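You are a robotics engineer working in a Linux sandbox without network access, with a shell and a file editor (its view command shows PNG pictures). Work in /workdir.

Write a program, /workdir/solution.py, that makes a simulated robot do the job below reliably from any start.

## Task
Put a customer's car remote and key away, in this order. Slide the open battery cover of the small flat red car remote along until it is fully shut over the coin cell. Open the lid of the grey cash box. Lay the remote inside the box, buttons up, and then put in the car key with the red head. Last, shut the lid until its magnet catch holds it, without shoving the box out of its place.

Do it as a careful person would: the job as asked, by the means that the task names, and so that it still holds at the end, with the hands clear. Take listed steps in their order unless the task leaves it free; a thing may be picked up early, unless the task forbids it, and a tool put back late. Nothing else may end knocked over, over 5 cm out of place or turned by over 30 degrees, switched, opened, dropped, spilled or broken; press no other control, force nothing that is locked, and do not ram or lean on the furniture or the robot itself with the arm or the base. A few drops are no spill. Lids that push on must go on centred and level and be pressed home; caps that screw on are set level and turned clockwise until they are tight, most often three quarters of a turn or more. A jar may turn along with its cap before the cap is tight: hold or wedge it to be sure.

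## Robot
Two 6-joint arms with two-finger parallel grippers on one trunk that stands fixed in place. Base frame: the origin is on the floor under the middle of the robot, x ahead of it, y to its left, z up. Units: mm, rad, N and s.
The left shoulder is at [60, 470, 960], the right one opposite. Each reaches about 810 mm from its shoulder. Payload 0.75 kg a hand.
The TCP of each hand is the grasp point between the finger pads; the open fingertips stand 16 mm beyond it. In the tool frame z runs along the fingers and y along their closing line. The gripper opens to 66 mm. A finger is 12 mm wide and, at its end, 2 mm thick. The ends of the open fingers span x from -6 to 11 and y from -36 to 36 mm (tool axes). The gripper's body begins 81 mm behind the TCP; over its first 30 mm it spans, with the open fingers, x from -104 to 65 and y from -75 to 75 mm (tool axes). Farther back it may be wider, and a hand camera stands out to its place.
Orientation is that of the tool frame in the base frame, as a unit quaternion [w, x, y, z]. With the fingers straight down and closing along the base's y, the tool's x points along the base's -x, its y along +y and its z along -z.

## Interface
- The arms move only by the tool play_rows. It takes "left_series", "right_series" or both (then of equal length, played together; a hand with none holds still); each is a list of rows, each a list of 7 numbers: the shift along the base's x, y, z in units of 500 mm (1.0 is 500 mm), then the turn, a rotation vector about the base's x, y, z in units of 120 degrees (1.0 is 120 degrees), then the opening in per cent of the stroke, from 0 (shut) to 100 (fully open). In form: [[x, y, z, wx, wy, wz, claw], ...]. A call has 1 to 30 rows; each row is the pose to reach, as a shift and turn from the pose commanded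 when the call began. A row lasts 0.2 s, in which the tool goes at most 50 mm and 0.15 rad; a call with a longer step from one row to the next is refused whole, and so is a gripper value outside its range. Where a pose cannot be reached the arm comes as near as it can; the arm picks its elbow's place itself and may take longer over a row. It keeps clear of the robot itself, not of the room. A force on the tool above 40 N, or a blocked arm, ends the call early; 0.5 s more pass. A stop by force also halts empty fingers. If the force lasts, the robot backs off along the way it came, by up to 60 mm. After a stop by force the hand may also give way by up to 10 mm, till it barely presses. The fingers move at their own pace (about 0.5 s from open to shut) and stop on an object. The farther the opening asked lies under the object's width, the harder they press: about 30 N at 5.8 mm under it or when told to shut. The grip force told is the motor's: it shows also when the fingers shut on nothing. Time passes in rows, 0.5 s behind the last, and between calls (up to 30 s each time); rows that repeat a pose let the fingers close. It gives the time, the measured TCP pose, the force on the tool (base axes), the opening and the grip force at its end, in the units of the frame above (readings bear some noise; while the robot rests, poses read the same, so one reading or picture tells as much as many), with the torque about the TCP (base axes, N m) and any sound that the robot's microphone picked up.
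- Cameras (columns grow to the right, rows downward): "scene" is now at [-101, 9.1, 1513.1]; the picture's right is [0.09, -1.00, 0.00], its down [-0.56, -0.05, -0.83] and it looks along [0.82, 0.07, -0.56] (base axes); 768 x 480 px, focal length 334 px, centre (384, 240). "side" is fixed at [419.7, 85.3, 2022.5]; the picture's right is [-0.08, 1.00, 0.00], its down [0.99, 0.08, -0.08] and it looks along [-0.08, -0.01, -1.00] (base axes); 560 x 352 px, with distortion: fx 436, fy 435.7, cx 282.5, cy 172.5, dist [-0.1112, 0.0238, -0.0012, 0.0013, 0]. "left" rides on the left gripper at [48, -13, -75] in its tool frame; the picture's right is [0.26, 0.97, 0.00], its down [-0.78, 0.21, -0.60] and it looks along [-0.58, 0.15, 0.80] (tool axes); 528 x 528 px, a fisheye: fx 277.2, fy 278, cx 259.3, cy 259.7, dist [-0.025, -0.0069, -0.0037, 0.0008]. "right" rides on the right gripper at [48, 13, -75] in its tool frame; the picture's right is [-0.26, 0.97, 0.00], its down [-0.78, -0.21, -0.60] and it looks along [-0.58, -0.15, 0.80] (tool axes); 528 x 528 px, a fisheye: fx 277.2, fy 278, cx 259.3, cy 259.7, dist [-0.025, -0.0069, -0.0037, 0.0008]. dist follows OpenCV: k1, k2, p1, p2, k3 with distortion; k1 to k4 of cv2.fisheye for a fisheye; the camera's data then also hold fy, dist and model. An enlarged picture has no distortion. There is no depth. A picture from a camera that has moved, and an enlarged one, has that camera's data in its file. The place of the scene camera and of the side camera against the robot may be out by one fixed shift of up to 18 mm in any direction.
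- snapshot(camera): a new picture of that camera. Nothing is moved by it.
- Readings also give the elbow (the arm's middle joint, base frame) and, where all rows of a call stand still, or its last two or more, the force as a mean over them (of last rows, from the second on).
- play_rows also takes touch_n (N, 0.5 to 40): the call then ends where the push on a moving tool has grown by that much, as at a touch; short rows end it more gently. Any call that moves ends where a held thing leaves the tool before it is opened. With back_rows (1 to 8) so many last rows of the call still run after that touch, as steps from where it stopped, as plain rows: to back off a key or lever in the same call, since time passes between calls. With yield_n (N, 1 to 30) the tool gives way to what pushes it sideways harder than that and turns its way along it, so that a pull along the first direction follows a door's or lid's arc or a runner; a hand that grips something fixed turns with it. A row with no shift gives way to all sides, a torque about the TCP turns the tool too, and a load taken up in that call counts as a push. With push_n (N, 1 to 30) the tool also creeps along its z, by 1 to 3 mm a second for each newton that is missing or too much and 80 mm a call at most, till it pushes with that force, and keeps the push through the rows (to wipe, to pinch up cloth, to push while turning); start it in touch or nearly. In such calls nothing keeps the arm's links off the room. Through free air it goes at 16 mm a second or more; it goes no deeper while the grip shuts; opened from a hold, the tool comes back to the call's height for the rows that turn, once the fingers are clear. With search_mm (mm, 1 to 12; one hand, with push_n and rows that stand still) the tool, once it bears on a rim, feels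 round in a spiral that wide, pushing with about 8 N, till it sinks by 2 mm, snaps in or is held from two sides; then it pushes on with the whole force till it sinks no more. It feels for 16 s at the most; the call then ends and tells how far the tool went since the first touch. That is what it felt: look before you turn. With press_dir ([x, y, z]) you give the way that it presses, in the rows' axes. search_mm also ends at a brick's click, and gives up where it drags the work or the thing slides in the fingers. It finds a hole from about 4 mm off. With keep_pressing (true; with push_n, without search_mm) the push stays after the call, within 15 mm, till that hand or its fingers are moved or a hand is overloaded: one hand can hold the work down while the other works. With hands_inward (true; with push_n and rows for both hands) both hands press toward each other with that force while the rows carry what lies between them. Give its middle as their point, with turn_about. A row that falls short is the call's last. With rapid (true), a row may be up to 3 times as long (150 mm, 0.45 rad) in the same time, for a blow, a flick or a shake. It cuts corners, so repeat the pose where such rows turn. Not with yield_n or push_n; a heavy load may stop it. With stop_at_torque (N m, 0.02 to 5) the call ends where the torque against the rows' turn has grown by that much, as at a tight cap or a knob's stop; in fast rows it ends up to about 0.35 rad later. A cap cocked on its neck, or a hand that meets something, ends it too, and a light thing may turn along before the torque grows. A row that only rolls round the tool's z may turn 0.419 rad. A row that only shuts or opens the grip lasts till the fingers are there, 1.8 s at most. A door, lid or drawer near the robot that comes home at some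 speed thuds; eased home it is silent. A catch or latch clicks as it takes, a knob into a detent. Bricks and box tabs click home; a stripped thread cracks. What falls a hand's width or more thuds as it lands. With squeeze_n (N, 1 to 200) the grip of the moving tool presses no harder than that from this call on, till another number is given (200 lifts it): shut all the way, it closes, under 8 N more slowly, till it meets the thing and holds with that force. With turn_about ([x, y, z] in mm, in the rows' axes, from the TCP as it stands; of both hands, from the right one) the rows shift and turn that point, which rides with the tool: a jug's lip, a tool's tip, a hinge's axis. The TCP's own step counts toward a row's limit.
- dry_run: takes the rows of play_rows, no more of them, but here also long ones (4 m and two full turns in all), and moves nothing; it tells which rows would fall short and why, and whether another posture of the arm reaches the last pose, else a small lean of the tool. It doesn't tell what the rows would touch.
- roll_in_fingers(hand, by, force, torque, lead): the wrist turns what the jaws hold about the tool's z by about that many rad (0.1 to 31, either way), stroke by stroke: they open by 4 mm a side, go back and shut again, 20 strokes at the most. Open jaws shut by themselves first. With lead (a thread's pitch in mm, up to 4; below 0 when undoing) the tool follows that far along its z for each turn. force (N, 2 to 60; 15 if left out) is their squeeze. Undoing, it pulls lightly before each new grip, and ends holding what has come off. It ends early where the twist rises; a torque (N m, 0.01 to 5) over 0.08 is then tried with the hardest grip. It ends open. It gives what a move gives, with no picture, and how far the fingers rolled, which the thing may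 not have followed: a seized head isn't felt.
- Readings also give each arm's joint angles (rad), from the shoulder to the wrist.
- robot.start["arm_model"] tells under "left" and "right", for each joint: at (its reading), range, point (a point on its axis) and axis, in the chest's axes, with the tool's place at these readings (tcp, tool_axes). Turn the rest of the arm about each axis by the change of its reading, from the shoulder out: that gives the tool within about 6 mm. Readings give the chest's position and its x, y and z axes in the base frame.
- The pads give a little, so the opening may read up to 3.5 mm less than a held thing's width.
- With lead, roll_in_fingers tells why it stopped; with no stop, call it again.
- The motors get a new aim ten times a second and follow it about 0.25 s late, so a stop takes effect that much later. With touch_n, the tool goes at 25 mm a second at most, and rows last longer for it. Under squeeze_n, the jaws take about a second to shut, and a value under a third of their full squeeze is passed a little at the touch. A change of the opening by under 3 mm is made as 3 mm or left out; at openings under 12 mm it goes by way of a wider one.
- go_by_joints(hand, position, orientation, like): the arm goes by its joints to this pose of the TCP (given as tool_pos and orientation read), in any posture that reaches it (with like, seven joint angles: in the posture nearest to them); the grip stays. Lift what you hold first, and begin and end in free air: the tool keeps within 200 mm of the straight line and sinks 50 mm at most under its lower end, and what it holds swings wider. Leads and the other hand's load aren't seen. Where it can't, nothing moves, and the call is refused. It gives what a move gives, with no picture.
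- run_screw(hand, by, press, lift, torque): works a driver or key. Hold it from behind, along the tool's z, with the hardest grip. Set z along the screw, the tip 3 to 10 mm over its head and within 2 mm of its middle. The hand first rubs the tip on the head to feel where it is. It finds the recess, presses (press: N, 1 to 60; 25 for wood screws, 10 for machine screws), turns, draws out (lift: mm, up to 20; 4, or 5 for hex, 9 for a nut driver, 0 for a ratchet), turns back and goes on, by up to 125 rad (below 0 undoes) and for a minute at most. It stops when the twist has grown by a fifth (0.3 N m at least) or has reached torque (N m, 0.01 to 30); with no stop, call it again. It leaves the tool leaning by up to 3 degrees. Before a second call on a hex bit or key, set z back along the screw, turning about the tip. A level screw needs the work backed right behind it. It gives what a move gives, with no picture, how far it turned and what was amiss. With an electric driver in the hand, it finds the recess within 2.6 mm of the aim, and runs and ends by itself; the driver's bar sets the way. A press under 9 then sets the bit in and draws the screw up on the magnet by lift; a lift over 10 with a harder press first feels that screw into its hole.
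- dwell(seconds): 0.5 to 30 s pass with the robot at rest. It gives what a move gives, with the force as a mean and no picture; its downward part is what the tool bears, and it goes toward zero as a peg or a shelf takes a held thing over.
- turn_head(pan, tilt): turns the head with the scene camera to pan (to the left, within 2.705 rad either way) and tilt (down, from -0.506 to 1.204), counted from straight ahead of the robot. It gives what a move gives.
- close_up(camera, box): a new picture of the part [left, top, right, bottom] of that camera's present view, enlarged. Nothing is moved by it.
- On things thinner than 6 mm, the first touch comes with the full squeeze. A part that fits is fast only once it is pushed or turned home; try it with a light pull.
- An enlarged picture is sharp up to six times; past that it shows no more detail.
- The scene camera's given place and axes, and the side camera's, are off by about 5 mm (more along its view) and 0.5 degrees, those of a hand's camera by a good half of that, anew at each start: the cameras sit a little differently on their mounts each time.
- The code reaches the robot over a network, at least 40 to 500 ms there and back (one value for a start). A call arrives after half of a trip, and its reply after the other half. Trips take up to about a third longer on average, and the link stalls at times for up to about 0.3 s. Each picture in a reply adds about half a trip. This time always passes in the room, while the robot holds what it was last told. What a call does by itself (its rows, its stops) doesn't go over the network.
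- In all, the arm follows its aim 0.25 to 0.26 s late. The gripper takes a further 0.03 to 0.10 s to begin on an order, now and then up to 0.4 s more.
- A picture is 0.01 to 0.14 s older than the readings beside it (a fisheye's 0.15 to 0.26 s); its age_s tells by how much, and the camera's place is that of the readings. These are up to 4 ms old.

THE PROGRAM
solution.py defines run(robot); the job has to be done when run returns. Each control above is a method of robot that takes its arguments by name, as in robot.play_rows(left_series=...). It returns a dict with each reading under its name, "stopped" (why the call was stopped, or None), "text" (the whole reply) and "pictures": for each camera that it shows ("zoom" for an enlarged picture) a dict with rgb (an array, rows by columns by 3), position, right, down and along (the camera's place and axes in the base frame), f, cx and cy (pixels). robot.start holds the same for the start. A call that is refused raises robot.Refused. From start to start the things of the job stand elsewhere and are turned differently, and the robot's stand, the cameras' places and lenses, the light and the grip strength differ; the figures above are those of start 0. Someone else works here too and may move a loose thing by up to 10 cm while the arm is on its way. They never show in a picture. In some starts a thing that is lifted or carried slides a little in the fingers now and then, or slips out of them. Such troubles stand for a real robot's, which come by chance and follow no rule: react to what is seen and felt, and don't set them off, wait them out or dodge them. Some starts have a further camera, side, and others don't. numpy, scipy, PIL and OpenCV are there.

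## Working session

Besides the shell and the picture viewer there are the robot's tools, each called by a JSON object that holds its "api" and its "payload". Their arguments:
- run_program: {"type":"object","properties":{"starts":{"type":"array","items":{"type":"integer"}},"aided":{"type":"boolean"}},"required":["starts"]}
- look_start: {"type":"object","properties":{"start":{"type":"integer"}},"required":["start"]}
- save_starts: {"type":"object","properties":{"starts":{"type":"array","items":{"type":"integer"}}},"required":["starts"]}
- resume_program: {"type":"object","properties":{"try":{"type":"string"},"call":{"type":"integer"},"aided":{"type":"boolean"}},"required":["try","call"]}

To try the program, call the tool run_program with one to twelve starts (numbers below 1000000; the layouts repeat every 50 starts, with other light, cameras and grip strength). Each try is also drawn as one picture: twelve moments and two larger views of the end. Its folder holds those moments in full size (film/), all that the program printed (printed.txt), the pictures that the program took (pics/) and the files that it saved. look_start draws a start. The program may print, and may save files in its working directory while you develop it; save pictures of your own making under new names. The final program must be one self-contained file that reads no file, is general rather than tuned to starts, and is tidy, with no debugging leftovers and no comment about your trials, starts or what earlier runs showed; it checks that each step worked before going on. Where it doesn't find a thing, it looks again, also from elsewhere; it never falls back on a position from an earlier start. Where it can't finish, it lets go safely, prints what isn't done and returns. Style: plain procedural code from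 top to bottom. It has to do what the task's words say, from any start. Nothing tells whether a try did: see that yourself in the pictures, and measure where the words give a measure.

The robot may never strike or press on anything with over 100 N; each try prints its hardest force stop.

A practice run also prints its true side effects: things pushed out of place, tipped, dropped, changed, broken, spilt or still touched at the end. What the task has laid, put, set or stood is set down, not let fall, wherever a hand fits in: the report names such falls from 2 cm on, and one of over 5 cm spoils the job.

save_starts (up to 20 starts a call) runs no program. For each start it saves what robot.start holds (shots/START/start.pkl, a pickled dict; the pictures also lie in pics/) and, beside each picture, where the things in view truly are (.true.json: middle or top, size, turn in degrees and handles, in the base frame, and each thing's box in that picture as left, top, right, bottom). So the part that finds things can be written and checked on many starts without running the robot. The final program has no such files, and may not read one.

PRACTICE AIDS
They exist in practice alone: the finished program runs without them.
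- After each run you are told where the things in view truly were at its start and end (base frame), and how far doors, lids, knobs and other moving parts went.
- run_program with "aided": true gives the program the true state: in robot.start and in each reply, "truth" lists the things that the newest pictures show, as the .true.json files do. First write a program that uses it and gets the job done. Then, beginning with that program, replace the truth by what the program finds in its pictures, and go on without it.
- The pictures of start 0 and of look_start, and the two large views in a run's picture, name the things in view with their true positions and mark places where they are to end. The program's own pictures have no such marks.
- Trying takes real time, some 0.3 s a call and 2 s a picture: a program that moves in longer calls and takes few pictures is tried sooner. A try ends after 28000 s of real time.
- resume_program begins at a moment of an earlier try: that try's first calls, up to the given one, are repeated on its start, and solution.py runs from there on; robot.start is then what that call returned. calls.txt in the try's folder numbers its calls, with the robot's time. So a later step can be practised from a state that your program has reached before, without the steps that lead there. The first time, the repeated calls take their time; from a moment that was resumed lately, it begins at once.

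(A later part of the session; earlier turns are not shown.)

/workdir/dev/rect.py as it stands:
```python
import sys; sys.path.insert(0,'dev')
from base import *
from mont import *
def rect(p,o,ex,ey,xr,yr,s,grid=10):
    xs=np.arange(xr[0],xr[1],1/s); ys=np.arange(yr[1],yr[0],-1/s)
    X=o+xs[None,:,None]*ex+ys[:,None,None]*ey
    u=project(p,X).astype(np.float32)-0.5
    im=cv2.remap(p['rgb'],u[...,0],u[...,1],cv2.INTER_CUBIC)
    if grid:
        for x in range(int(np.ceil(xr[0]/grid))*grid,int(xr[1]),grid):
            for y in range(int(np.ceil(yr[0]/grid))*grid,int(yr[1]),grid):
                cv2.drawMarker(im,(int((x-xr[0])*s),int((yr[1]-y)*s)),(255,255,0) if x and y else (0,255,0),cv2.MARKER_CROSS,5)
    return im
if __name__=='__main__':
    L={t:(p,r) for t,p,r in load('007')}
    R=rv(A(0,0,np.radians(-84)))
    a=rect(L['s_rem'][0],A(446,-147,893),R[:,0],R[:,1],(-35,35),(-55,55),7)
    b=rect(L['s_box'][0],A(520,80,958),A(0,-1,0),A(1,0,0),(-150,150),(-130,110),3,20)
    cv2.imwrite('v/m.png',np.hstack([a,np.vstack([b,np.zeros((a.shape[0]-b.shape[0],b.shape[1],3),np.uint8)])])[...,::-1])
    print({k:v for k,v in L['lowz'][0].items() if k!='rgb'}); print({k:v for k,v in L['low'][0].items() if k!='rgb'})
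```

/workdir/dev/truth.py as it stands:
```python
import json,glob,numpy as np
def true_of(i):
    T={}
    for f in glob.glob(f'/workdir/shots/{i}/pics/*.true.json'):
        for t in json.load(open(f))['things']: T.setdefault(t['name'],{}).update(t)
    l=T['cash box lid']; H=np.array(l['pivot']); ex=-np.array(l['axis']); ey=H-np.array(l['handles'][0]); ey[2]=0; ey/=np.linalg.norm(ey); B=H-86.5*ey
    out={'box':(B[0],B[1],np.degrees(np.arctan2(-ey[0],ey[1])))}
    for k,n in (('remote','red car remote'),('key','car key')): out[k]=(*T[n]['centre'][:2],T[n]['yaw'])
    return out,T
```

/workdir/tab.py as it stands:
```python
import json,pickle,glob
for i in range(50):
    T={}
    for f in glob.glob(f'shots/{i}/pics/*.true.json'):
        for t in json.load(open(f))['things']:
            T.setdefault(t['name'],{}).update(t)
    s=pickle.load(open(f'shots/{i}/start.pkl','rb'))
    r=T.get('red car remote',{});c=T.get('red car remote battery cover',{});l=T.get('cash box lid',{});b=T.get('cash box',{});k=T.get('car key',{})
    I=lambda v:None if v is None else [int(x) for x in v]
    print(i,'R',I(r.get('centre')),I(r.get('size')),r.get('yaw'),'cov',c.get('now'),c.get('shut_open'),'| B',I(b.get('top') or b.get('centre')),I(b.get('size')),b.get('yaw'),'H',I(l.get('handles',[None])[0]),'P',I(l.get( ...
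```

```bash
cd /workdir; cat src/c_see.py
```

```text
# ---------------------------------------------------------------- pictures

def project(picture, points):
    d = np.asarray(points, float) - picture["position"]
    x, y, z = d @ picture["right"], d @ picture["down"], d @ picture["along"]
    if picture.get("model") == "fisheye":
        r = np.hypot(x, y) + 1e-9
        angle = np.minimum(np.arctan2(r, z), 1.4)
        scale = angle * np.polyval([*picture["dist"][::-1], 1], angle ** 2) / r
    else:
        scale = 1 / np.maximum(z, 1)
    return np.stack([picture["cx"] + picture["f"] * x * scale,
                     picture["cy"] + picture.get("fy", picture["f"]) * y * scale], -1)


def sample(picture, image, points, outside=0.0):
    """Values of an image, which is laid out like the picture, where these points show."""
    u = project(picture, points) - 0.5
    return map_coordinates(image, [u[..., 1], u[..., 0]], order=1, cval=outside)


def blot(picture, corners):
    """Marks the part of a picture that a convex body hides."""
    points = (corners[:, None] + np.linspace(0, 1, 4)[:, None, None, None] * (corners - corners[:, None])).reshape(-1, 3)
    points = points[(points - picture["position"]) @ picture["along"] > 5]
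    if len(points):
        cv2.fillConvexPoly(picture["clear"], cv2.convexHull(project(picture, points).astype(np.int32)), 0)


def prepared(picture, camera):
    """Adds to a picture the colour measures that the searches use, and where the arms leave it clear."""
    picture = dict(picture)
    r, g, b = gaussian_filter(picture["rgb"].astype(np.float32), (0.8, 0.8, 0)).transpose(2, 0, 1) + 8
    picture["red"] = r - (g + b) / 2
    picture["is_red"] = np.clip(((r - g - np.abs(g - b)) / r - 0.1) / 0.2, 0, 1)
    picture["light"] = np.log((r + g + b) / 3)
    picture["warm"] = gaussian_filter(np.log(r / (0.7 * g + 0.3 * b)), 0.6)
    picture["clear"] = np.ones(r.shape, np.float32)
    if picture.get("model") == "fisheye":
        rows, columns = np.indices(r.shape)
        picture["clear"][(np.hypot(columns - picture["cx"], rows - picture["cy"]) > 280) | (rows > 460)] = 0
    for hand in HANDS:
        tip, axes = read_pose(hand)
        if hand == camera:
            for side, (x0, x1, y1, z1, x2, x3, y2, z2) in itertools.product((1, -1), (
                    (-6, 6, 3, 1, -18, 13, 19, -32), (-18, 13, 19, -32, -31, 31, 30, -70))):
                corners = vec(*itertools.product((x0, x1), (-1, y1), (z1,)), *itertools.product((x2, x3), (-1, y2), (z2,)))
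                blot(picture, tip + ((corners + EY * read_width(hand) / 2) * [1, side, 1]) @ axes.T)
            continue
        middles, radii, _ = arm_balls(hand, read_joints(hand), read_width(hand))
        for middle, radius in zip(middles, radii + 16):
            if (middle - picture["position"]) @ picture["along"] > radius:
                size = 1.15 * radius * picture["f"] / norm(middle - picture["position"])
                cv2.circle(picture["clear"], tuple(int(v) for v in project(picture, middle)), int(size), 0, -1)
    return picture


def snapshot(camera):
    return prepared(S.robot.snapshot(camera=camera)["pictures"][camera], camera)


def enlarged(picture, camera, place, size):
    """A close-up of what lies within size mm of a place in the camera's present picture."""
    middle = project(picture, place)
    half = max(20, size * picture["f"] / norm(place - picture["position"]))
    limit = np.array(picture["rgb"].shape[1::-1])
    low = np.clip(middle - half, 0, limit - 40)
    box = [int(v) for v in (*low, *np.clip(middle + half, low + 40, limit))]
    return prepared(S.robot.close_up(camera=camera, box=box)["pictures"]["zoom"], camera)


def find_fingertips(hand):
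    """Where the fingertips lie in tool axes, as the hand's own camera shows them."""
    picture = S.robot.start["pictures"][hand]
    tcp, axes = read_pose(hand)
    image = gaussian_filter(picture["rgb"].astype(np.float32).mean(2), 0.7)
    corners = vec((-13.76, 2.38, -25), (-5, 0, 0), (5, 0, 0), (5, 1.66, 0), (7.64, 9.37, -15)) + EY * read_width(hand) / 2
    points, tangents = np.concatenate([line(a, b, 1.2) for a, b in zip(corners, corners[1:])], 1)
    side = np.repeat([1, -1], len(points))[:, None]
    points, tangents = np.vstack([points, points * [1, -1, 1]]), np.vstack([tangents, tangents * [1, -1, 1]])

    def shown(offset):
        return project(picture, tcp + (points + offset) @ axes.T)

    offset = vec(3, 0, 17.5)
    for reach in (30, 30, 20, 12, 6, 4, 3):
        u = shown(offset)
        normals = unit((shown(offset + 0.1 * tangents) - u)[:, ::-1] * [1, -1]) * side
        steps = np.arange(-reach, reach + 1.0)
        at = u[:, None] + steps[:, None] * normals[:, None] - 0.5
        slope = np.gradient(map_coordinates(image, [at[..., 1], at[..., 0]], order=1), axis=1)
        index, strength = peaks(slope, 1.0)
        edges = u + (index - reach)[:, None] * normals
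        offset = least_squares(lambda d: np.sum((shown(d) - edges) * normals, 1) * (strength > 6), offset,
                               loss="cauchy", f_scale=reach / 5).x
    return offset if norm(offset - vec(0, 0, 16)) < 12 else vec(0, 0, 16)


# ---------------------------------------------------------------- the shapes of the things

def ring(half_x, half_y, radius, z, x=0.0, y=0.0, n=5):
    """Points round a level rectangle with rounded corners."""
    a = np.linspace(0, np.pi / 2, n)
    quarter = np.column_stack([half_x - radius + radius * np.cos(a), half_y - radius + radius * np.sin(a), np.zeros(n)])
    return np.vstack([quarter * [i, j, 1] for i in (1, -1) for j in (1, -1)]) + [x, y, z]


def line(a, b, step):
    n = max(2, int(norm(b - a) / step))
    return a + (b - a) * (np.arange(n)[:, None] + 0.5) / n, np.tile(unit(b - a), (n, 1))


def bodies(name, lid):
    """A thing as convex bodies, each with 1 if it has the thing's colour and -1 if it stands out from it."""
    if name == "key":
        return [(np.vstack([ring(18.5 - inset, 13 - inset, 7 - inset, z) for inset, z in ((2, 0), (0, 2), (0, 5), (2, 7))]), 1)]
    if name == "remote":
        case = np.vstack([ring(20, 40, 2, 1.6, n=2), ring(20, 40, 2, 11.4, n=2), ring(18, 38, 0, 0, n=2), ring(18, 38, 0, 13, n=2)])
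        return [(case, 1)] + [(np.vstack([ring(r, r, r, z, x, -24, 9) for r, z in ((7.5, 13), (7.5, 17.2), (6.7, 18))]), -1)
                              for x in (9.5, -9.5)]
    tub, top = (np.vstack([ring(BOX_X - inset, BOX_Y - inset, 10, z) for inset, z in levels])
                for levels in (((7.5, 0), (0, 53)), ((0, 54), (2, 75), (8, 78.5), (20, LID_TOP))))
    return [(tub, 1), (on_lid(top, lid), 1)] if lid else [(np.vstack([tub, top]), 1)]


def flattened(eye, body, points):
    """Points on a picture plane that faces the body."""
    w = unit(body.mean(0) - eye)
    u = unit(np.cross(w, vec(0.3, 0.9, 0.1)))
    d = points - eye
    return (1000 * np.column_stack([d @ u, d @ np.cross(w, u)]) / np.maximum(d @ w, 1)[:, None]).astype(np.float32)


def outline(eye, body, step):
    """Points on the outline of a convex body as seen from eye, with tangents and outward normals."""
    a = body[cv2.convexHull(flattened(eye, body, body), returnPoints=False)[:, 0]]
    sides = np.roll(a, -1, 0) - a
    lengths = norm(np.cross(sides, unit(body.mean(0) - eye))) + 1e-9
    ends = np.r_[0, np.cumsum(lengths)]
    along = np.arange(step / 2, ends[-1], step)
    k = np.searchsorted(ends, along) - 1
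    points, tangents = a[k] + sides[k] * ((along - ends[k]) / lengths[k])[:, None], unit(sides[k])
    normals = unit(np.cross(tangents, points - eye))
    return points, tangents, normals * np.sign(np.sum(normals * (points - body.mean(0)), 1))[:, None]


def beside(eye, body, points, margin):
    """Which of the points show outside a convex body's outline."""
    hull = cv2.convexHull(flattened(eye, body, body))
    limit = -1000 * margin / norm(body.mean(0) - eye)
    return np.array([cv2.pointPolygonTest(hull, (float(x), float(y)), True) < limit for x, y in flattened(eye, body, points)])


def edges_of(name, eye, lid):
    """Edges to be seen from eye: points, tangents, normals, the measure that shows them and how.

    With 1 the measure falls along the normal, with -1 it rises, and 0 is a dark line.
    """
    parts = bodies(name, lid)
    if name != "box":
        return [(*outline(eye, body, 1.5), "red", sign) for body, sign in parts]
    found = []
    for body, _ in parts:
        edge = np.array(outline(eye, body, 4))
        for other, _ in parts:
            if other is not body:
                edge = edge[:, beside(eye, other, edge[0], 3)]
        found.append((*edge, "warm", 1))
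    if lid:
        return found
    for out, along, depth, half in ((EX, EY, BOX_X, 72), (-EX, EY, BOX_X, 72), (EY, EX, BOX_Y, 112), (-EY, EX, BOX_Y, 112)):
        for inset, z, kind in ((0.3, RIM, 0), (2, 75, -1)):
            middle = out * (depth - inset) + z * UP
            points, tangents = line(middle - half * along, middle + half * along, 3)
            view = unit(eye - points)
            seen = (view @ out > 0.3) & ((view[:, 2] > 0.15) if kind else (np.abs(points[:, 0]) > 40))
            found.append((points[seen], tangents[seen], unit(np.cross(view, np.cross(UP, view)))[seen], "light", kind))
    return found


# ---------------------------------------------------------------- finding the things

def peaks(profiles, weight):
    """Place and height of the highest peak in each row."""
    j = np.argmax((profiles * weight)[:, 1:-1], 1) + 1
    a, b, c = (profiles[np.arange(len(j)), j + k] for k in (-1, 0, 1))
    return j + np.clip(0.5 * (a - c) / np.minimum(a - 2 * b + c, -1e-9), -1, 1), b


def match_edge(picture, place, axes, edge, reach):
    """Looks for an edge within reach mm of where it should show. Gives the points that were found,
    their pixels, their normals scaled to mm, and how many points were in view."""
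    points, tangents, normals, measure, kind = edge
    world = points @ axes.T + place
    u = project(picture, world)
    across = unit((project(picture, world + 0.1 * tangents @ axes.T) - u)[:, ::-1] * [1, -1])
    scale = 10 * np.sum(across * (project(picture, world + 0.1 * normals @ axes.T) - u), 1)
    across, scale = across * np.sign(scale)[:, None], np.abs(scale) + 1e-6
    span = (np.clip(reach * scale, 1, 60) + 2)[:, None]
    steps = np.arange(-int(span.max()), int(span.max()) + 1.0)
    at = (u[:, None] + steps[:, None] * across[:, None] - 0.5).transpose(2, 0, 1)[::-1]
    values = map_coordinates(picture[measure], at, order=1, mode="nearest")
    clear = map_coordinates(picture["clear"], at, order=0) > 0
    response = -kind * np.gradient(values, axis=1) if kind else gaussian_filter1d(values, 1.2, 1, order=2, mode="nearest")
    index, strength = peaks(response * clear, np.exp(-0.5 * (steps / span) ** 2) * (np.abs(steps) < span))
    seen = clear[:, len(steps) // 2]
    good = seen & (strength > 0.3 * np.percentile(strength[seen], 80) + 1e-6) if seen.any() else seen
    pixels = u + (index + steps[0])[:, None] * across
    return points[good], pixels[good], (across / np.minimum(scale, 3)[:, None])[good], seen.sum()


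def fit(picture, name, place, axes, reaches, spread, pivot, lid=0.0):
    """Fits a thing's edges to a picture. Spread tells how far it may shift and turn about the pivot.

    Gives its pose and the share of its edges in view that were found in place.
    """
    def posed(change):
        rotation = turn(change[3:])
        return pivot + rotation @ (place - pivot) + change[:3], rotation @ axes

    def misses(change):
        p, a = posed(change)
        return np.sum((project(picture, points @ a.T + p) - pixels) * normals, 1)

    change = np.zeros(6)
    for reach in reaches:
        p, a = posed(change)
        found = [match_edge(picture, p, a, edge, reach)
                 for edge in edges_of(name, (picture["position"] - p) @ a, lid) if len(edge[0])]
        points, pixels, normals = (np.vstack([part[i] for part in found]) for i in range(3))
        for _ in range(4):
            miss = misses(change)
            slope = np.column_stack([(misses(change + 1e-4 * d) - miss) / 1e-4 for d in np.eye(6)])
            weight = 1 / (reach ** 2 / 4 + 4 * miss ** 2)
            change -= np.linalg.solve(slope.T @ (slope * weight[:, None]) + np.diag(spread ** -2),
                                      slope.T @ (weight * miss) + change / spread ** 2)
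    return (*posed(change), np.sum(np.abs(misses(change)) < 0.7 * reaches[-1]) / max(40, sum(part[3] for part in found)))


def search(picture, name, middle, half, lid=0.0, yaws=np.arange(0, 360, 10) * DEG):
    """The upright pose within half (x, y) of middle in which a thing's colour best fills its outline, and a score."""
    cell, level, border, size = (4.0, 45.0, 4, 65) if name == "box" else (1.5, HEIGHT[name], 4, 42)
    counts = (np.asarray(half) / cell).astype(int) + size
    grid = np.stack(np.meshgrid(np.arange(-counts[0], counts[0] + 1), np.arange(-counts[1], counts[1] + 1), [0]), -1)
    points = middle + cell * grid[:, :, 0] + level * UP
    clear = sample(picture, picture["clear"], points)
    if name == "box":
        warm = sample(picture, picture["warm"], points)
        warm -= np.percentile(warm[clear > 0.5], 25) if np.any(clear > 0.5) else 0
        colour = np.clip(np.minimum(warm - 0.06, 0.55 - warm) / 0.1, 0, 1)
    else:
        colour = sample(picture, picture["is_red"], points)
        if name == "key" and "remote" in S.things:
            place, axes = S.things["remote"]
            colour[np.all(np.abs((points - place) @ axes)[..., :2] < (24, 44), -1)] = 0

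    def share(mask):
        filled, seen = (cv2.matchTemplate(image.astype(np.float32), mask, cv2.TM_CCORR) for image in (colour * clear, clear))
        return (filled + 0.04 * mask.sum()) / (seen + 0.1 * mask.sum() + 1e-6)

    eye, best = picture["position"] - middle, (-np.inf, None, None)
    for yaw in yaws:
        masks = {sign: np.zeros((2 * size + 1, 2 * size + 1), np.float32) for sign in (1, -1)}
        for body, sign in bodies(name, lid):
            rays = body @ about(2, yaw).T - eye
            flat = eye[:2] + rays[:, :2] * (level - eye[2]) / np.minimum(rays[:, 2:], -20)
            cv2.fillConvexPoly(masks[sign], cv2.convexHull(np.round(flat / cell + size).astype(np.int32)), 1)
        around = cv2.dilate(masks[1], np.ones((3, 3)), iterations=border) - masks[1]
        within = masks[1] if name == "box" else masks[1] - cv2.erode(masks[1], np.ones((3, 3)), iterations=border)
        score = share(within * (1 - masks[-1])) - share(around)
        if masks[-1].any():
            score = score * (1 - 0.25 * share(masks[-1]))
        row, column = np.unravel_index(np.argmax(score), score.shape)
        if score[row, column] > best[0]:
            best = (score[row, column], points[row + size, column + size] - level * UP, about(2, yaw))
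    return best[1], best[2], best[0]


def shades(picture, place, axes, points):
    world = place + points @ axes.T
    return np.stack([sample(picture, picture["light"], world), 3 * sample(picture, picture["warm"], world)], -1)


def stands_out(picture, place, axes, points, reference):
    """How much these points of a thing differ in shade from the reference points."""
    if sample(picture, picture["clear"], place + np.vstack([points, reference]) @ axes.T).mean() < 0.9:
        return 0.0
    plain = np.median(shades(picture, place, axes, reference), 0)
    return np.mean(norm(shades(picture, place, axes, points) - plain)) - np.mean(norm(shades(picture, place, axes, reference) - plain))


def frontness(picture, place, axes):
    """Above 0 if the shut box's -y wall bears the tab and the lock, below 0 if it bears the hinges."""
    eye = (picture["position"] - place) @ axes

    def feature(spans, plain, heights):
        best = 0.0
        for y, z in heights:
            points, reference = (vec(*[(side * x, y, z) for a, b in xs for x in range(a, b, 2) for side in (1, -1)])
                                 for xs in (spans, plain))
            if eye[1] < -BOX_Y - 0.15 * eye[2] or beside(eye, bodies("box", 0)[0][0], points, 0.5).all():
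                best = max(best, stands_out(picture, place, axes, points, reference))
        return best

    wall = ((39, 47), (95, 109))
    tab = feature(((0, 30),), wall, ((-88, 57), (-90, 60), (-87, 63)))
    lock = feature(((0, 8),), ((18, 34),), ((-84, 28), (-84, 33), (-84, 38)))
    return max(tab, lock) - feature(((55, 85),), wall, ((-87, 52), (-88, 55), (-86, 57)))


def bladeness(picture, place, axes):
    """How plainly a blade runs from the key's head along its x."""
    blade, left, right = (line(vec(24, y, 3.5), vec(54, y, 3.5), 1)[0] for y in (0, 10, -10))
    return min(stands_out(picture, place, axes, blade, side) for side in (left, right))
```

```bash
cd /workdir; cat dev/off.py; echo ------; cat dev/e15.py; echo -----; cat dev/exp.py; echo ----; cat dev/mont.py; cat mk.sh
```

```text
import sys,glob,pickle,time; sys.path.insert(0,'/workdir/dev')
import numpy as np
for f in sorted(glob.glob('/workdir/src/[a-e]_*.py')): exec(compile(open(f).read(),f,'exec'))
from mont import mont,load
from truth import true_of
np.set_printoptions(suppress=True,precision=1,linewidth=200)
def start(k): return pickle.load(open(f'/workdir/shots/{k}/start.pkl','rb'))
def fake(s):
    S.robot=SimpleNamespace(start=s); S.reply=s; S.tip={h:np.zeros(3) for h in HANDS}; S.things={}; S.lid=0.; S.tilt={h:np.eye(3) for h in HANDS}
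def wrap(a,m=360): return (a+m/2)%m-m/2
def show(pic,name,place,axes,lid=0,sc=1):
    im=cv2.resize(pic['rgb'],None,fx=sc,fy=sc,interpolation=cv2.INTER_CUBIC); m=cv2.resize(pic['clear'],None,fx=sc,fy=sc)<.5; im[m]=im[m]//2+np.uint8([0,0,60])
    for e in edges_of(name,(pic['position']-place)@axes,lid):
        for a in project(pic,e[0]@axes.T+place): cv2.circle(im,tuple(int(v) for v in np.clip(a*sc,-9,9999)),1,(0,255,0),-1)
    return im
------
def hold_down(h,B,Q,y=-50,force=14):
    t=np.radians(78); z=A(np.cos(t),0,-np.sin(t)); Rb=frame(z,A(0,1,0)); c=20
    if Rb[0,0]<0: Rb=frame(z,A(0,-1,0))
    lead=5*Rb[:,0]
    jump(h,B+Q@A(-160,y,130),Q@Rb); B,Q=see_box(h,B,Q,'a'); R=S['E'][h]@Q@Rb
    move(h,[(B+Q@(A(-135,y,68)-lead),R,c)],speed=15); B,Q=see_box(h,B,Q,'b',(10,6,4,2,1.5,1.5)); R=S['E'][h]@Q@Rb
    move(h,[(B+Q@(A(-123,y,63)-lead),R,c)],speed=3,press=1*Q[:,0])
    move(h,[(B+Q@(A(-121,y,46)-lead),R,c)],speed=2,press=2*Q[:,0])
    print('held',np.round((tip(h)-B)@Q+lead,1),np.round(S['r'][h+'_contact_force']@Q))
    move(h,[(None,R,c)],speed=1,press=2*Q[:,0]-force*ez,hold=2)
    print('held',np.round((tip(h)-B)@Q+lead,1),np.round(S['r'][h+'_contact_force']@Q))
    return lambda: np.round((tip(h)-B)@Q+lead,1)
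def run(robot):
    B,Q=begin(robot); g='left'; h='right'; out=[]
    t=np.radians(12); a=np.radians(15); z=A(-np.sin(a)*np.cos(t),np.cos(a)*np.cos(t),-np.sin(t)); Rb=frame(z,ez)
    if abs(ik(h,B,Q@Rb)[5])>1.6: Rb=frame(z,-ez)
    up=Rb[:,1]*np.sign(Rb[2,1]); lead=-30*up
    held=hold_down(g,B,Q); snap('scene'); B,ex,ey,H=box_truth(); Q=np.column_stack([ex,ey,ez])
    jump(h,B+Q@A(0,-150,130),Q@Rb); B,Q=see_box(h,B,Q,'a'); R=S['E'][h]@Q@Rb
    move(h,[(B+Q@(A(0,-110,45)-lead),R,90)],speed=15); B,Q=see_box(h,B,Q,'b',(10,6,4,2,1.5,1.5),True); R=S['E'][h]@Q@Rb
    snap('scene'); c0=A(*truth()['cash box lid']['pivot'])
    def log(tag):
        snap('scene'); d=A(*truth()['cash box lid']['pivot'])-c0; r=S['r']
        out.append((tag,np.round((tip(h)-B)@Q+lead,1),np.round(d@Q),np.round(r[h+'_contact_force']@Q),truth()['cash box lid']['now'],held(),[l for l in r['text'].split('\n') if not l.startswith(('left','right','chest','head','clock'))][1:])); return truth()['cash box lid']['now']
    move(h,[(B+Q@(A(0,-82,42)-lead),R,90)],speed=4,press=2*Q[:,1]); log('in'); snap(h,'in')
    for zz in range(50,112,5):
        move(h,[(B+Q@(A(0,-82,zz)-lead),R,90)],speed=3,press=1*Q[:,1]); an=log(f'z{zz}')
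        if an>6: break
    snap(h,'up')
    if an>6:
        for an in (15,25,35):
            move(h,[(B+Q@(A(0,86.5,54)+rv(A(-np.radians(an),0,0))@A(0,-163,0)-lead),R,90)],speed=5,free=False); log(f'a{an}')
        snap(h,'up2')
        move(h,[(B+Q@(A(0,86.5,54)+rv(A(-np.radians(20),0,0))@A(0,-163,0)-lead),R,90)],speed=5,free=False,hold=4); log('down')
    print(' '*300)
    for o in out: print(*o)
    dump()
-----
ez=A(0,0,1)
def see_box(h,B,Q,tag,reaches=(20,15,10,6,4,2,1.5,1.5),fix=False):
    p=snap(h,tag); clear_view(p,S['r'],h); pv=tip(h); E=S.setdefault('E',{}).get(h,np.eye(3))
    t,R,q=fit_pose(p,box_model,pv+E@(B-pv),E@Q,reaches)
    if fix: Q=Rz(np.arctan2(*(E.T@R)[[1,0],0]))
    E=S['E'][h]=R@Q.T; B=pv+E.T@(t-pv)
    print(tag,'box',np.round(B,1),np.round(np.degrees(logR(E)),1),round(q,2),'tip in box',np.round((pv-B)@Q,1)); return B,Q
def jump(h,t,R):
    S['r']=S['robot'].go_by_joints(hand=h,position=list(t-R@S['tip'][h]),orientation=R_quat(R)); S['cmd'][h]=[t-R@S['tip'][h],R,S['cmd'][h][2]]
def roll(h,a,**kw):
    p,R,c=S['cmd'][h]; go(h,p,R@Rz(a),**kw)
def state(h,tag):
    r=S['r']; snap('scene',tag); T=truth(); print(tag,'w',r[h+'_width'],r[h+'_grip_force'],'F',np.round(r[h+'_contact_force']),'lid',T['cash box lid']['now'],T['cash box lid']['centre'],T.get('cash box',{}).get('tilt'),[l for l in S['r']['text'].split('\n') if not l.startswith(('left','right','chest','head','clock'))]); return T['cash box lid']['now']
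def begin(robot):
    init(robot); lag_init(); T=truth()
    for g in SH: find_tips(robot.start['pictures'][g],robot.start,g)
    S['r']=robot.turn_head(pan=0.1,tilt=0.8)
    B,ex,ey,H=box_truth(); return B,np.column_stack([ex,ey,ez])
def rapid(h,shifts):
    p,R,c=S['cmd'][h]; S['r']=r=S['robot'].play_rows(**{h+'_series':[[*map(float,s/500),0,0,0,float(c)] for s in shifts]},rapid=True)
    S['cmd'][h][0]=p+shifts[-1]
    if r['stopped']: print('STOP',r['stopped']); S['cmd'][h]=[*pose(r,h),c]
----
import sys,pickle,numpy as np,cv2,glob
def mont(ims,cols=2,w=None,out='v/m.png'):
    H=max(i.shape[0] for i in ims);W=max(i.shape[1] for i in ims)
    if w: 
        ims=[cv2.resize(i,None,fx=w/W,fy=w/W,interpolation=cv2.INTER_AREA) for i in ims];H=max(i.shape[0] for i in ims);W=max(i.shape[1] for i in ims)
    rows=-(-len(ims)//cols); M=np.zeros((rows*H,cols*W,3),np.uint8)
    for k,i in enumerate(ims): M[k//cols*H:k//cols*H+i.shape[0],k%cols*W:k%cols*W+i.shape[1]]=i
    cv2.imwrite(out,M[...,::-1])
def load(run): return pickle.load(open(glob.glob(f'runs/{run}*/log.pkl')[0],'rb'))
if __name__=='__main__':
    L=load(sys.argv[1]); tags=sys.argv[2].split(','); cols=int(sys.argv[3]); w=int(sys.argv[4]) if len(sys.argv)>4 else None
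    ims=[]
    for t,p,r in L:
        if any(t==g or (g.endswith('*') and t.startswith(g[:-1])) for g in tags):
            i=np.ascontiguousarray(p['rgb']).copy(); cv2.putText(i,t,(5,20),0,0.7,(255,255,0),2); ims.append(i)
    mont(ims,cols,w)
cat dev/base.py dev/fit.py dev/hand.py dev/mot.py dev/see.py "$@" > solution.py
```

View /workdir/start0/pics/000_scene.png

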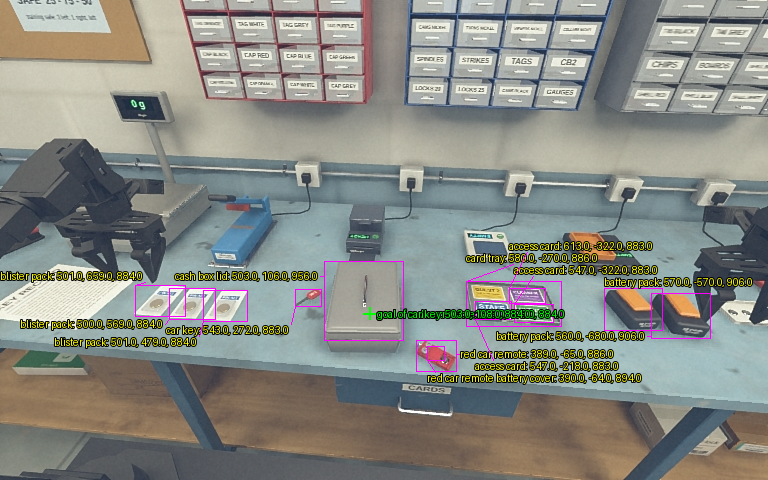

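```bash
cd /workdir; cat dev/t8.py; echo -----; cat dev/t9.py; python3 tab.py | head -60
```

```text
exec(open('/workdir/dev/off.py').read())
out=[]
for i in range(50):
    s=start(i); fake(s); t,T=true_of(i); S.tip={h:vec(3,0,17) for h in HANDS}
    p=prepared(s['pictures']['scene'],'scene'); o=[i]; bad=False
    for n in ('box','remote','key'):
        pl,ax,sc=search(p,n,vec(500,100,BENCH),(230,480)); pl,ax,sc=search(p,n,pl,(30,30))
        pl,ax,q=fit(p,n,pl,ax,(10,6,4,3) if n=='box' else (4,3,3),vec(20,20,8,.01,.01,.2),pl); S.things[n]=(pl,ax)
        c=vec(*t[n][:2],BENCH); c-=(n=='key')*20.5*about(2,t[n][2]*DEG)[:,0]
        dy=wrap(yaw_of(ax)/DEG-t[n][2],360); e=0
        if n!='remote':
            if abs(dy)>90: ax=ax@about(2,np.pi); dy=wrap(dy+180)
            f=frontness if n=='box' else bladeness; e=f(p,pl,ax)-f(p,pl,ax@about(2,np.pi)); out.append(e); bad|=e<.1
        o+=[n,np.round(pl-c).astype(int),int(dy),round(float(sc),2),round(q,2),round(float(e),2)]
        bad|=norm(pl-c)>42 or abs(dy)>10 or sc<.45 or q<.6
    if bad: print(*o)
print(np.sort(np.array(out).reshape(-1,2).T*10))
-----
exec(open('/workdir/dev/off.py').read())
from rect import rect
ims=[]
for i in (47,10,18,19,23,27,6,9,0,8,15,5):
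    s=start(i); fake(s); t,T=true_of(i); S.tip={h:vec(3,0,17) for h in HANDS}
    p=prepared(s['pictures']['scene'],'scene')
    if i==47:
        pl,ax,sc=search(p,'remote',vec(500,100,BENCH),(230,480)); im=show(p,'remote',pl,ax,0,4); u=(project(p,pl)*4).astype(int); ims.append(im[u[1]-150:u[1]+150,u[0]-240:u[0]+240]); continue
    pl,ax,q=fit(p,'box',vec(*t['box'][:2],BENCH),about(2,t['box'][2]*DEG),(25,15,10,6,4,3),vec(20,20,8,.01,.01,.2),vec(*t['box'][:2],BENCH))
    if i in(10,18,19,23,27,6,9):
        sd=1 if i>9 else -1
        ims.append(rect(p,pl+ax@vec(0,sd*84,0),-sd*ax[:,0],UP,(-140,140),(-10,165),1.7,20))
    else: ims.append(rect(p,pl+58*UP,ax[:,0],ax[:,1],(-170,170),(-110,110),1.4,0))
mont(ims,4)
0 R [389, -65, 886] [40, 80, 13] 150.0 cov 24.0 [0.0, 24.0] | B [503, 108, 884] [229, 147] 5.0 H [510, 21, 940] P [496, 194, 934] [0.0, 105.0] | K [543, 272, 883] [78, 26, 7] 143.0 True
1 R [335, -191, 886] [40, 80, 13] 139.0 cov 24.0 [0.0, 24.0] | B [438, -17, 906] [250, 168, 53] -10.0 H [423, -103, 940] P [453, 68, 934] [0.0, 105.0] | K [311, 208, 883] [78, 26, 7] -104.0 True
2 R [362, -206, 886] [40, 80, 13] -51.0 cov 24.0 [0.0, 24.0] | B [421, -7, 884] [229, 147] -144.0 H [369, 63, 940] P [472, -76, 934] [0.0, 105.0] | K [369, 221, 883] [78, 26, 7] 24.0 True
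3 R [380, -100, 886] [40, 80, 13] 90.0 cov 24.0 [0.0, 24.0] | B None None None H [369, 43, 940] P [520, 127, 934] [0.0, 105.0] | K [398, 298, 883] [78, 26, 7] -87.0 True
4 R [398, -169, 886] [40, 80, 13] 153.0 cov 24.0 [0.0, 24.0] | B [413, 16, 884] [229, 147] -20.0 H [383, -66, 940] P [443, 97, 934] [0.0, 105.0] | K [501, 225, 883] [78, 26, 7] 71.0 True
5 R [363, -194, 886] [40, 80, 13] -102.0 cov 24.0 [0.0, 24.0] | B [422, 30, 884] [229, 147] 139.0 H [479, 96, 940] P [366, -35, 934] [0.0, 105.0] | K [510, 230, 883] [78, 26, 7] 87.0 True
6 R [446, -147, 886] [40, 80, 13] -84.0 cov 24.0 [0.0, 24.0] | B None None None H [433, 80, 940] P [606, 80, 934] [0.0, 105.0] | K [399, 161, 883] [78, 26, 7] 99.0 True
7 R [392, -149, 886] [40, 80, 13] 70.0 cov 24.0 [0.0, 24.0] | B None None None H [357, 50, 940] P [528, 18, 934] [0.0, 105.0] | K [623, 297, 883] [78, 26, 7] -78.0 True
8 R [465, -132, 886] [40, 80, 13] 28.0 cov 24.0 [0.0, 24.0] | B None None None H [517, -35, 940] P [529, 138, 934] [0.0, 105.0] | K [507, 280, 883] [78, 26, 7] 106.0 True
9 R [334, -114, 886] [40, 80, 13] 73.0 cov 24.0 [0.0, 24.0] | B None None None H [433, 30, 940] P [606, 30, 934] [0.0, 105.0] | K [479, 245, 883] [78, 26, 7] -80.0 True
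10 R [380, -250, 886] [40, 80, 13] 90.0 cov 24.0 [0.0, 24.0] | B [433, -70, 906] [250, 168, 53] 73.0 H [516, -96, 940] P [351, -45, 934] [0.0, 105.0] | K [347, 289, 883] [78, 26, 7] -47.0 True
11 R [446, -191, 886] [40, 80, 13] 62.0 cov 24.0 [0.0, 24.0] | B [468, 7, 906] [250, 168, 53] 5.0 H [475, -80, 940] P [461, 93, 934] [0.0, 105.0] | K [328, 173, 883] [78, 26, 7] 53.0 True
12 R [439, -136, 886] [40, 80, 13] 122.0 cov 24.0 [0.0, 24.0] | B None None None H [433, 80, 940] P [606, 80, 934] [0.0, 105.0] | K [381, 175, 883] [78, 26, 7] -3.0 True
13 R [351, -132, 886] [40, 80, 13] 133.0 cov 24.0 [0.0, 24.0] | B [436, 74, 884] [250, 168, 53] 156.0 H [472, 153, 940] P [401, -4, 934] [0.0, 105.0] | K [368, 342, 883] [78, 26, 7] -127.0 True
14 R [402, -252, 886] [40, 80, 13] 21.0 cov 24.0 [0.0, 24.0] | B None None None H [451, 8, 940] P [470, 179, 934] [0.0, 105.0] | K [422, 243, 883] [78, 26, 7] 8.0 True
15 R [481, -189, 886] [40, 80, 13] 60.0 cov 24.0 [0.0, 24.0] | B None None None H [482, 116, 940] P [510, -55, 934] [0.0, 105.0] | K [648, 223, 883] [78, 26, 7] -180.0 True
16 R [363, -124, 886] [40, 80, 13] 82.0 cov 24.0 [0.0, 24.0] | B None None None H [428, 19, 940] P [484, 182, 934] [0.0, 105.0] | K [383, 279, 883] [78, 26, 7] -28.0 True
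17 R [395, -94, 886] [40, 80, 13] -26.0 cov 24.0 [0.0, 24.0] | B None None None H [428, 8, 940] P [493, 169, 934] [0.0, 105.0] | K [352, 274, 883] [78, 26, 7] 63.0 True
18 R [434, -101, 886] [40, 80, 13] 163.0 cov 24.0 [0.0, 24.0] | B [487, 125, 906] [250, 168, 53] 101.0 H [572, 142, 940] P [403, 108, 934] [0.0, 105.0] | K [365, 454, 883] [78, 26, 7] -68.0 True
19 R [326, -21, 886] [40, 80, 13] 178.0 cov 24.0 [0.0, 24.0] | B None None None H [540, 36, 940] P [367, 30, 934] [0.0, 105.0] | K [561, 278, 883] [78, 26, 7] -80.0 True
20 R [380, -150, 886] [40, 80, 13] 90.0 cov 24.0 [0.0, 24.0] | B None None None H [350, -27, 940] P [473, 95, 934] [0.0, 105.0] | K [587, 314, 883] [78, 26, 7] 95.0 True
21 R [379, -48, 886] [40, 80, 13] -44.0 cov 24.0 [0.0, 24.0] | B None None None H [433, 80, 940] P [606, 80, 934] [0.0, 105.0] | K [394, 149, 883] [78, 26, 7] 91.0 True
22 R [407, -131, 886] [40, 80, 13] -21.0 cov 24.0 [0.0, 24.0] | B [420, 159, 906] [250, 168, 53] -131.0 H [355, 216, 940] P [485, 102, 934] [0.0, 105.0] | K [358, 338, 883] [78, 26, 7] -1.0 True
23 R [348, -106, 886] [40, 80, 13] 71.0 cov 24.0 [0.0, 24.0] | B [469, 91, 906] [250, 168, 53] 83.0 H [555, 80, 940] P [384, 102, 934] [0.0, 105.0] | K [589, 322, 883] [78, 26, 7] -10.0 True
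24 R [354, -209, 886] [40, 80, 13] -134.0 cov 24.0 [0.0, 24.0] | B [520, -120, 906] [250, 168, 53] -90.0 H [433, -120, 940] P [606, -120, 934] [0.0, 105.0] | K [387, 83, 883] [78, 26, 7] -179.0 True
25 R [406, -155, 886] [40, 80, 13] -148.0 cov 24.0 [0.0, 24.0] | B None None None H [395, 152, 940] P [421, -19, 934] [0.0, 105.0] | K [434, 342, 883] [78, 26, 7] -92.0 True
26 R [380, -150, 886] [40, 80, 13] 90.0 cov 24.0 [0.0, 24.0] | B None None None H [344, 50, 940] P [511, 4, 934] [0.0, 105.0] | K [426, 325, 883] [78, 26, 7] -107.0 True
27 R [412, -144, 886] [40, 80, 13] 53.0 cov 24.0 [0.0, 24.0] | B None None None H [568, 43, 940] P [399, 82, 934] [0.0, 105.0] | K [600, 266, 883] [78, 26, 7] 65.0 True
28 R [337, -108, 886] [40, 80, 13] -132.0 cov 24.0 [0.0, 24.0] | B [415, 81, 884] [250, 168, 53] -8.0 H [403, -5, 940] P [427, 166, 934] [0.0, 105.0] | K [361, 311, 883] [78, 26, 7] -8.0 True
29 R [321, -13, 886] [40, 80, 13] -171.0 cov 24.0 [0.0, 24.0] | B None None None H [574, 44, 940] P [401, 29, 934] [0.0, 105.0] | K [422, 322, 883] [78, 26, 7] -58.0 True
30 R [501, -125, 886] [40, 80, 13] -90.0 cov 24.0 [0.0, 24.0] | B None None None H [487, 112, 940] P [523, -57, 934] [0.0, 105.0] | K [527, 308, 883] [78, 26, 7] 26.0 True
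31 R [422, -82, 886] [40, 80, 13] -112.0 cov 24.0 [0.0, 24.0] | B None None None H [563, 94, 940] P [390, 100, 934] [0.0, 105.0] | K [344, 342, 883] [78, 26, 7] 114.0 True
32 R [333, -178, 886] [40, 80, 13] -87.0 cov 24.0 [0.0, 24.0] | B None None None H [373, 87, 940] P [499, -32, 934] [0.0, 105.0] | K [589, 269, 883] [78, 26, 7] -24.0 True
33 R [388, -133, 886] [40, 80, 13] 130.0 cov 24.0 [0.0, 24.0] | B None None None H [386, 83, 940] P [557, 57, 934] [0.0, 105.0] | K [545, 301, 883] [78, 26, 7] -124.0 True
34 R [420, -249, 886] [40, 80, 13] 127.0 cov 24.0 [0.0, 24.0] | B [456, -13, 906] [250, 168, 53] 3.0 H [460, -100, 940] P [452, 73, 934] [0.0, 105.0] | K [426, 224, 883] [78, 26, 7] -4.0 True
35 R [374, -109, 886] [40, 80, 13] -102.0 cov 24.0 [0.0, 24.0] | B None None None H [433, -20, 940] P [606, -20, 934] [0.0, 105.0] | K [558, 229, 883] [78, 26, 7] -58.0 True
36 R [337, -207, 886] [40, 80, 13] 109.0 cov 24.0 [0.0, 24.0] | B None None None H [376, 129, 940] P [430, -36, 934] [0.0, 105.0] | K [405, 252, 883] [78, 26, 7] -171.0 True
37 R [338, -179, 886] [40, 80, 13] 149.0 cov 24.0 [0.0, 24.0] | B None None None H [396, -9, 940] P [569, -25, 934] [0.0, 105.0] | K [425, 216, 883] [78, 26, 7] 102.0 True
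38 R [384, -209, 886] [40, 80, 13] -161.0 cov 24.0 [0.0, 24.0] | B [445, -31, 906] [250, 168, 53] -167.0 H [426, 54, 940] P [464, -115, 934] [0.0, 105.0] | K [346, 129, 883] [78, 26, 7] -140.0 True
39 R [444, -233, 886] [40, 80, 13] -76.0 cov 24.0 [0.0, 24.0] | B None None None H [455, 112, 940] P [431, -59, 934] [0.0, 105.0] | K [563, 211, 883] [78, 26, 7] -39.0 True
40 R [366, -109, 886] [40, 80, 13] 74.0 cov 24.0 [0.0, 24.0] | B None None None H [433, 80, 940] P [606, 80, 934] [0.0, 105.0] | K [529, 293, 883] [78, 26, 7] -81.0 True
41 R [380, -150, 886] [40, 80, 13] 90.0 cov 24.0 [0.0, 24.0] | B None None None H [475, 67, 940] P [455, -104, 934] [0.0, 105.0] | K [449, 197, 883] [78, 26, 7] 44.0 True
42 R [413, -160, 886] [40, 80, 13] 168.0 cov 24.0 [0.0, 24.0] | B None None None H [416, 91, 940] P [569, 12, 934] [0.0, 105.0] | K [533, 294, 883] [78, 26, 7] -41.0 True
43 R [453, -207, 886] [40, 80, 13] 92.0 cov 24.0 [0.0, 24.0] | B None None None H [366, -65, 940] P [495, 50, 934] [0.0, 105.0] | K [524, 225, 883] [78, 26, 7] -133.0 True
44 R [465, -209, 886] [40, 80, 13] -90.0 cov 24.0 [0.0, 24.0] | B None None None H [446, -121, 940] P [480, 48, 934] [0.0, 105.0] | K [630, 276, 883] [78, 26, 7] -151.0 True
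45 R [427, -155, 886] [40, 80, 13] 10.0 cov 24.0 [0.0, 24.0] | B None None None H [433, 80, 940] P [606, 80, 934] [0.0, 105.0] | K [353, 216, 883] [78, 26, 7] -58.0 True
46 R [347, -252, 886] [40, 80, 13] -120.0 cov 24.0 [0.0, 24.0] | B [455, -86, 884] [250, 168, 53] -169.0 H [439, 0, 940] P [471, -171, 934] [0.0, 105.0] | K [529, 216, 883] [78, 26, 7] -39.0 True
47 R [351, -24, 886] [40, 80, 13] -94.0 cov 24.0 [0.0, 24.0] | B None None None H [428, 25, 940] P [601, 17, 934] [0.0, 105.0] | K [571, 343, 883] [78, 26, 7] -110.0 True
48 R [411, -159, 886] [40, 80, 13] -110.0 cov 24.0 [0.0, 24.0] | B [482, 37, 884] [229, 147] -109.0 H [399, 65, 940] P [564, 10, 934] [0.0, 105.0] | K [487, 352, 883] [78, 26, 7] 149.0 True
49 R [385, -36, 886] [40, 80, 13] 95.0 cov 24.0 [0.0, 24.0] | B [494, 168, 906] [250, 168, 53] 88.0 H [581, 165, 940] P [408, 171, 934] [0.0, 105.0] | K [464, 370, 883] [78, 26, 7] 143.0 True
```

```bash
cd /workdir; cat dev/truth.py; grep -l cover dev/e*.py; ls runs; cat runs/011*/printed.txt | head -60; python3 - <<'E'
import json,glob
f=sorted(glob.glob('shots/0/pics/*scene*.true.json')+glob.glob('shots/0/*scene*.true.json'))[0]
print(f); print(open(f).read()[:2500])
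E
```

```text
import json,glob,numpy as np
def true_of(i):
    T={}
    for f in glob.glob(f'/workdir/shots/{i}/pics/*.true.json'):
        for t in json.load(open(f))['things']: T.setdefault(t['name'],{}).update(t)
    l=T['cash box lid']; H=np.array(l['pivot']); ex=-np.array(l['axis']); ey=H-np.array(l['handles'][0]); ey[2]=0; ey/=np.linalg.norm(ey); B=H-86.5*ey
    out={'box':(B[0],B[1],np.degrees(np.arctan2(-ey[0],ey[1])))}
    for k,n in (('remote','red car remote'),('key','car key')): out[k]=(*T[n]['centre'][:2],T[n]['yaw'])
    return out,T
dev/e3.py
dev/e4.py
dev/e6.py
002_start1
005_start2
005_start6
006_start6
007_start6
008_start6
009_start4
009_start6
010_start4
011_start6
012_start10
013_start10
014_start22
014_start26
014_start4
015_start6
016_start6
017_start6
018_start6
019_start4
020_start6
021_start6
022_start6
023_start6
024_start6
025_start6
tips left [ 1.44  1.11 21.42] 0.9523809523809523
tips right [-0.43  1.55 15.05] 0.9642857142857143
          4.2 e [ 1.2 -0.4 -0.5] [-1.   0.1  0.3] F [-19 -17 -10] w 66.0 0.1 
          5.9 e [-0.2 -2.3 -9.6] [-0.8  0.5 -0.8] F [5 5 3] w 66.0 0.0 
a remote [ 446.71 -154.67  880.22] [-84.01  -2.13  -1.43   0.85] 0.9 tip in remote [-5.45 -0.3  50.21]
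          7.4 e [-0.7 -1.1 -2.1] [-0.4  0.2 -0.3] F [18 15  1] w 0.0 18.5 
b remote [ 446.37 -153.8   880.27] [-84.02  -1.57  -1.04   0.74] 0.79 tip in remote [ 1.94 -0.54 32.88]
          8.9 e [-0.1  2.3  5.6] [ 0.2 -0.3  0.2] F [2 1 7] w 0.0 18.5 
press    10.5 e [ 1.6 -0.4  1. ] [ 0.3 -0.3  0.2] F [ 3  3 14] w 0.0 17.9 
c remote [ 446.48 -153.09  880.62] [-84.02  -0.78  -0.78   0.67] 0.69 tip in remote [ 1.23  1.37 15.63]
slide    12.8 e [-0.5 -0.7  0.7] [-0.1 -0.5  0.1] F [-17 -12   5] w 0.0 17.9 
d remote [ 448.47 -152.17  882.46] [-84.02  -0.12   1.19   0.17] 0.72 tip in remote [ 1.35 19.31 13.9 ]
   true red car remote [448.0, -146.0, 886.0] None -84.0
   true red car remote battery cover [467.0, -144.0, 894.0] 3.5 None
up       14.3 e [-0.1 -1.9 -4.3] [-0.3 -0.   0. ] F [ 1  1 -8] w 0.0 18.6 
         15.5 e [ 0.9 -0.1  4.4] [ 0.3 -0.6  0.2] F [-20 -15  -5] w 49.0 0.0 
p0 remote [ 449.64 -154.24  879.73] [-84.03  -1.44  -2.25   1.  ] 0.81 tip in remote [-2.03 21.91 47.14]
         17.2 e [ 0.6 -0.5 -3.4] [-0.3  0.3 -0.1] F [3 4 7] w 49.0 0.0 
p1 remote [ 447.86 -153.84  879.53] [-84.04  -0.59  -1.2    0.6 ] 0.69 tip in remote [ 1.09 24.25 16.84]
         18.7 e [ 1.1 -0.6  2.9] [-0.  -0.1 -0.1] F [21 13  8] w 48.8 0.1 
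p2 remote [ 448.13 -153.52  880.4 ] [-84.05  -1.29  -0.81   0.47] 0.71 tip in remote [ 0.98 22.69 12.07]
43.4 8.5 []
p60 remote [ 450.22 -152.67  880.43] [-84.05  -1.02  -0.99   0.56] 0.72 tip in remote [ 0.94 20.11 12.34]
   true red car remote battery cover [469.0, -144.0, 894.0] 4.0 None
35.6 5.6 []
p52 remote [ 445.76 -152.74  880.18] [-84.06  -0.71  -0.96   0.67] 0.71 tip in remote [ 0.97 24.31 13.08]
   true red car remote battery cover [464.0, -144.0, 894.0] 4.0 None
33.6 11.0 []
p46 remote [ 444.28 -152.4   879.98] [-84.06  -0.47  -0.79   0.59] 0.7 tip in remote [ 0.69 25.07 13.29]
   true red car remote battery cover [464.0, -144.0, 894.0] 3.1 None
STOP stopped in row 1 (right hand): the force on the tool passed its limit at 40 N (the readings are from after the stop); the commanded pose is now the measured one
26.4 0.1 []
p40 remote [ 437.07 -149.38  877.81] [-84.05   7.43   6.66  -0.87] 0.38 tip in remote [ 3.19 32.1  19.75]
   true red car remote battery cover [479.0, -140.0, 894.0] -0.0 None
up       28.1 e [ 4.2  2.3 10.9] [ 1.  -1.4 -0.4] F [-22 -17  -6] w 66.0 0.0 
e remote [ 457.92 -149.34  880.04] [-84.06  -0.64  -1.77   0.97] 0.9 tip in remote [-0.87 15.58 79.23]
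[[  2.53  28.24 -28.6   -5.55  17.83  -3.49]
 [  3.78  19.53  12.51   5.27   8.75   6.26]]
         29.5 e [ -1.4   1.3 -83.1] [ 1.  -0.6 -0.3] F [-7 -5 -1] w 66.0 0.0 
         33.9 e [  3.8  -6.9 -31.1] [-1.8  1.6 -0.4] F [-21 -20 -13] w 66.0 0.1 
         35.9 e [23.5 -4.6  5.5] [ 2.9  1.6 -6. ] F [-10 -19  -8] w 66.0 0.0 
         37.8 e [-14.6   1.7  37.8] [ 2.7 -5.8  4.6] F [4 4 7] w 66.0 0.0 
         39.9 e [82.3 65.  49.9] [  6.2  -4.6 -12.5] F [13 24  1] w 66.0 0.1 
         42.1 e [-34.8 -28.5  -5. ] [1.1 1.6 4.2] F [16 26 12] w 66.0 0.1 
shots/0/pics/000_scene.true.json
{"time_s": 0.0, "things": [{"name": "red car remote battery cover", "centre": [390.0, -64.0, 894.0], "handles": [[386.0, -70.0, 895.0]], "moves": "slides", "axis": [0.51, 0.86, 0.0], "now": 24.0, "shut_open": [0.0, 24.0], "box": [427, 346, 444, 360]}, {"name": "cash box lid", "centre": [503.0, 106.0, 956.0], "handles": [[510.0, 21.0, 940.0]], "moves": "turns", "axis": [-1.0, -0.08, 0.0], "pivot": [496.0, 194.0, 934.0], "now": -0.0, "shut_open": [0.0, 105.0], "box": [324, 261, 403, 340]}, {"name": "red car remote", "centre": [389.0, -65.0, 886.0], "size": [40.0, 80.0, 13.0], "yaw": 150.0, "tilt": 0, "foot_top_z": [880.0, 893.0], "box": [416, 340, 456, 371]}, {"name": "cash box", "top": [503.0, 108.0, 884.0], "size": [229.0, 147.0], "yaw": 5.0}, {"name": "car key", "centre": [543.0, 272.0, 883.0], "size": [78.0, 26.0, 7.0], "yaw": 143.0, "tilt": 0, "foot_top_z": [880.0, 887.0], "box": [295, 289, 321, 306]}, {"name": "blister pack", "centre": [501.0, 479.0, 884.0], "size": [70.0, 110.0, 9.0], "yaw": -88.0, "tilt": 0, "foot_top_z": [880.0, 889.0], "box": [203, 290, 247, 321]}, {"name": "blister pack", "centre": [500.0, 569.0, 884.0], "size": [70.0, 110.0, 9.0], "yaw": -87.0, "tilt": 0, "foot_top_z":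 [880.0, 889.0], "box": [169, 288, 215, 319]}, {"name": "blister pack", "centre": [501.0, 659.0, 884.0], "size": [70.0, 110.0, 9.0], "yaw": -91.0, "tilt": 0, "foot_top_z": [880.0, 889.0], "box": [135, 285, 185, 316]}, {"name": "battery pack", "centre": [570.0, -570.0, 906.0], "size": [74.0, 110.0, 52.0], "yaw": -82.0, "tilt": 0, "foot_top_z": [880.0, 932.0], "box": [604, 288, 662, 330]}, {"name": "access card", "centre": [547.0, -322.0, 883.0], "size": [85.0, 54.0, 1.0], "yaw": -91.0, "tilt": 0, "foot_top_z": [883.0, 884.0], "box": [514, 304, 553, 322]}, {"name": "battery pack", "centre": [560.0, -680.0, 906.0], "size": [74.0, 110.0, 52.0], "yaw": -95.0, "tilt": 0, "foot_top_z": [880.0, 932.0], "box": [651, 293, 710, 338]}, {"name": "card tray", "centre": [580.0, -270.0, 886.0], "size": [220.0, 140.0, 12.0], "yaw": -90.0, "tilt": 0, "foot_top_z": [880.0, 892.0], "box": [466, 281, 561, 326]}, {"name": "access card", "centre": [613.0, -322.0, 883.0], "size": [85.0, 54.0, 1.0], "yaw": -89.0, "tilt": 0, "foot_top_z": [883.0, 884.0], "box": [509, 288, 545, 303]}, {"name": "access card", "centre": [547.0, -218.0, 883.0], "size": [85.0, 54.0, 1.0], "yaw": -91.0, "tilt": 0, "foot_top_z": [883.0, 884.0], "box": [475, 301, 511, 319]}]}
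```

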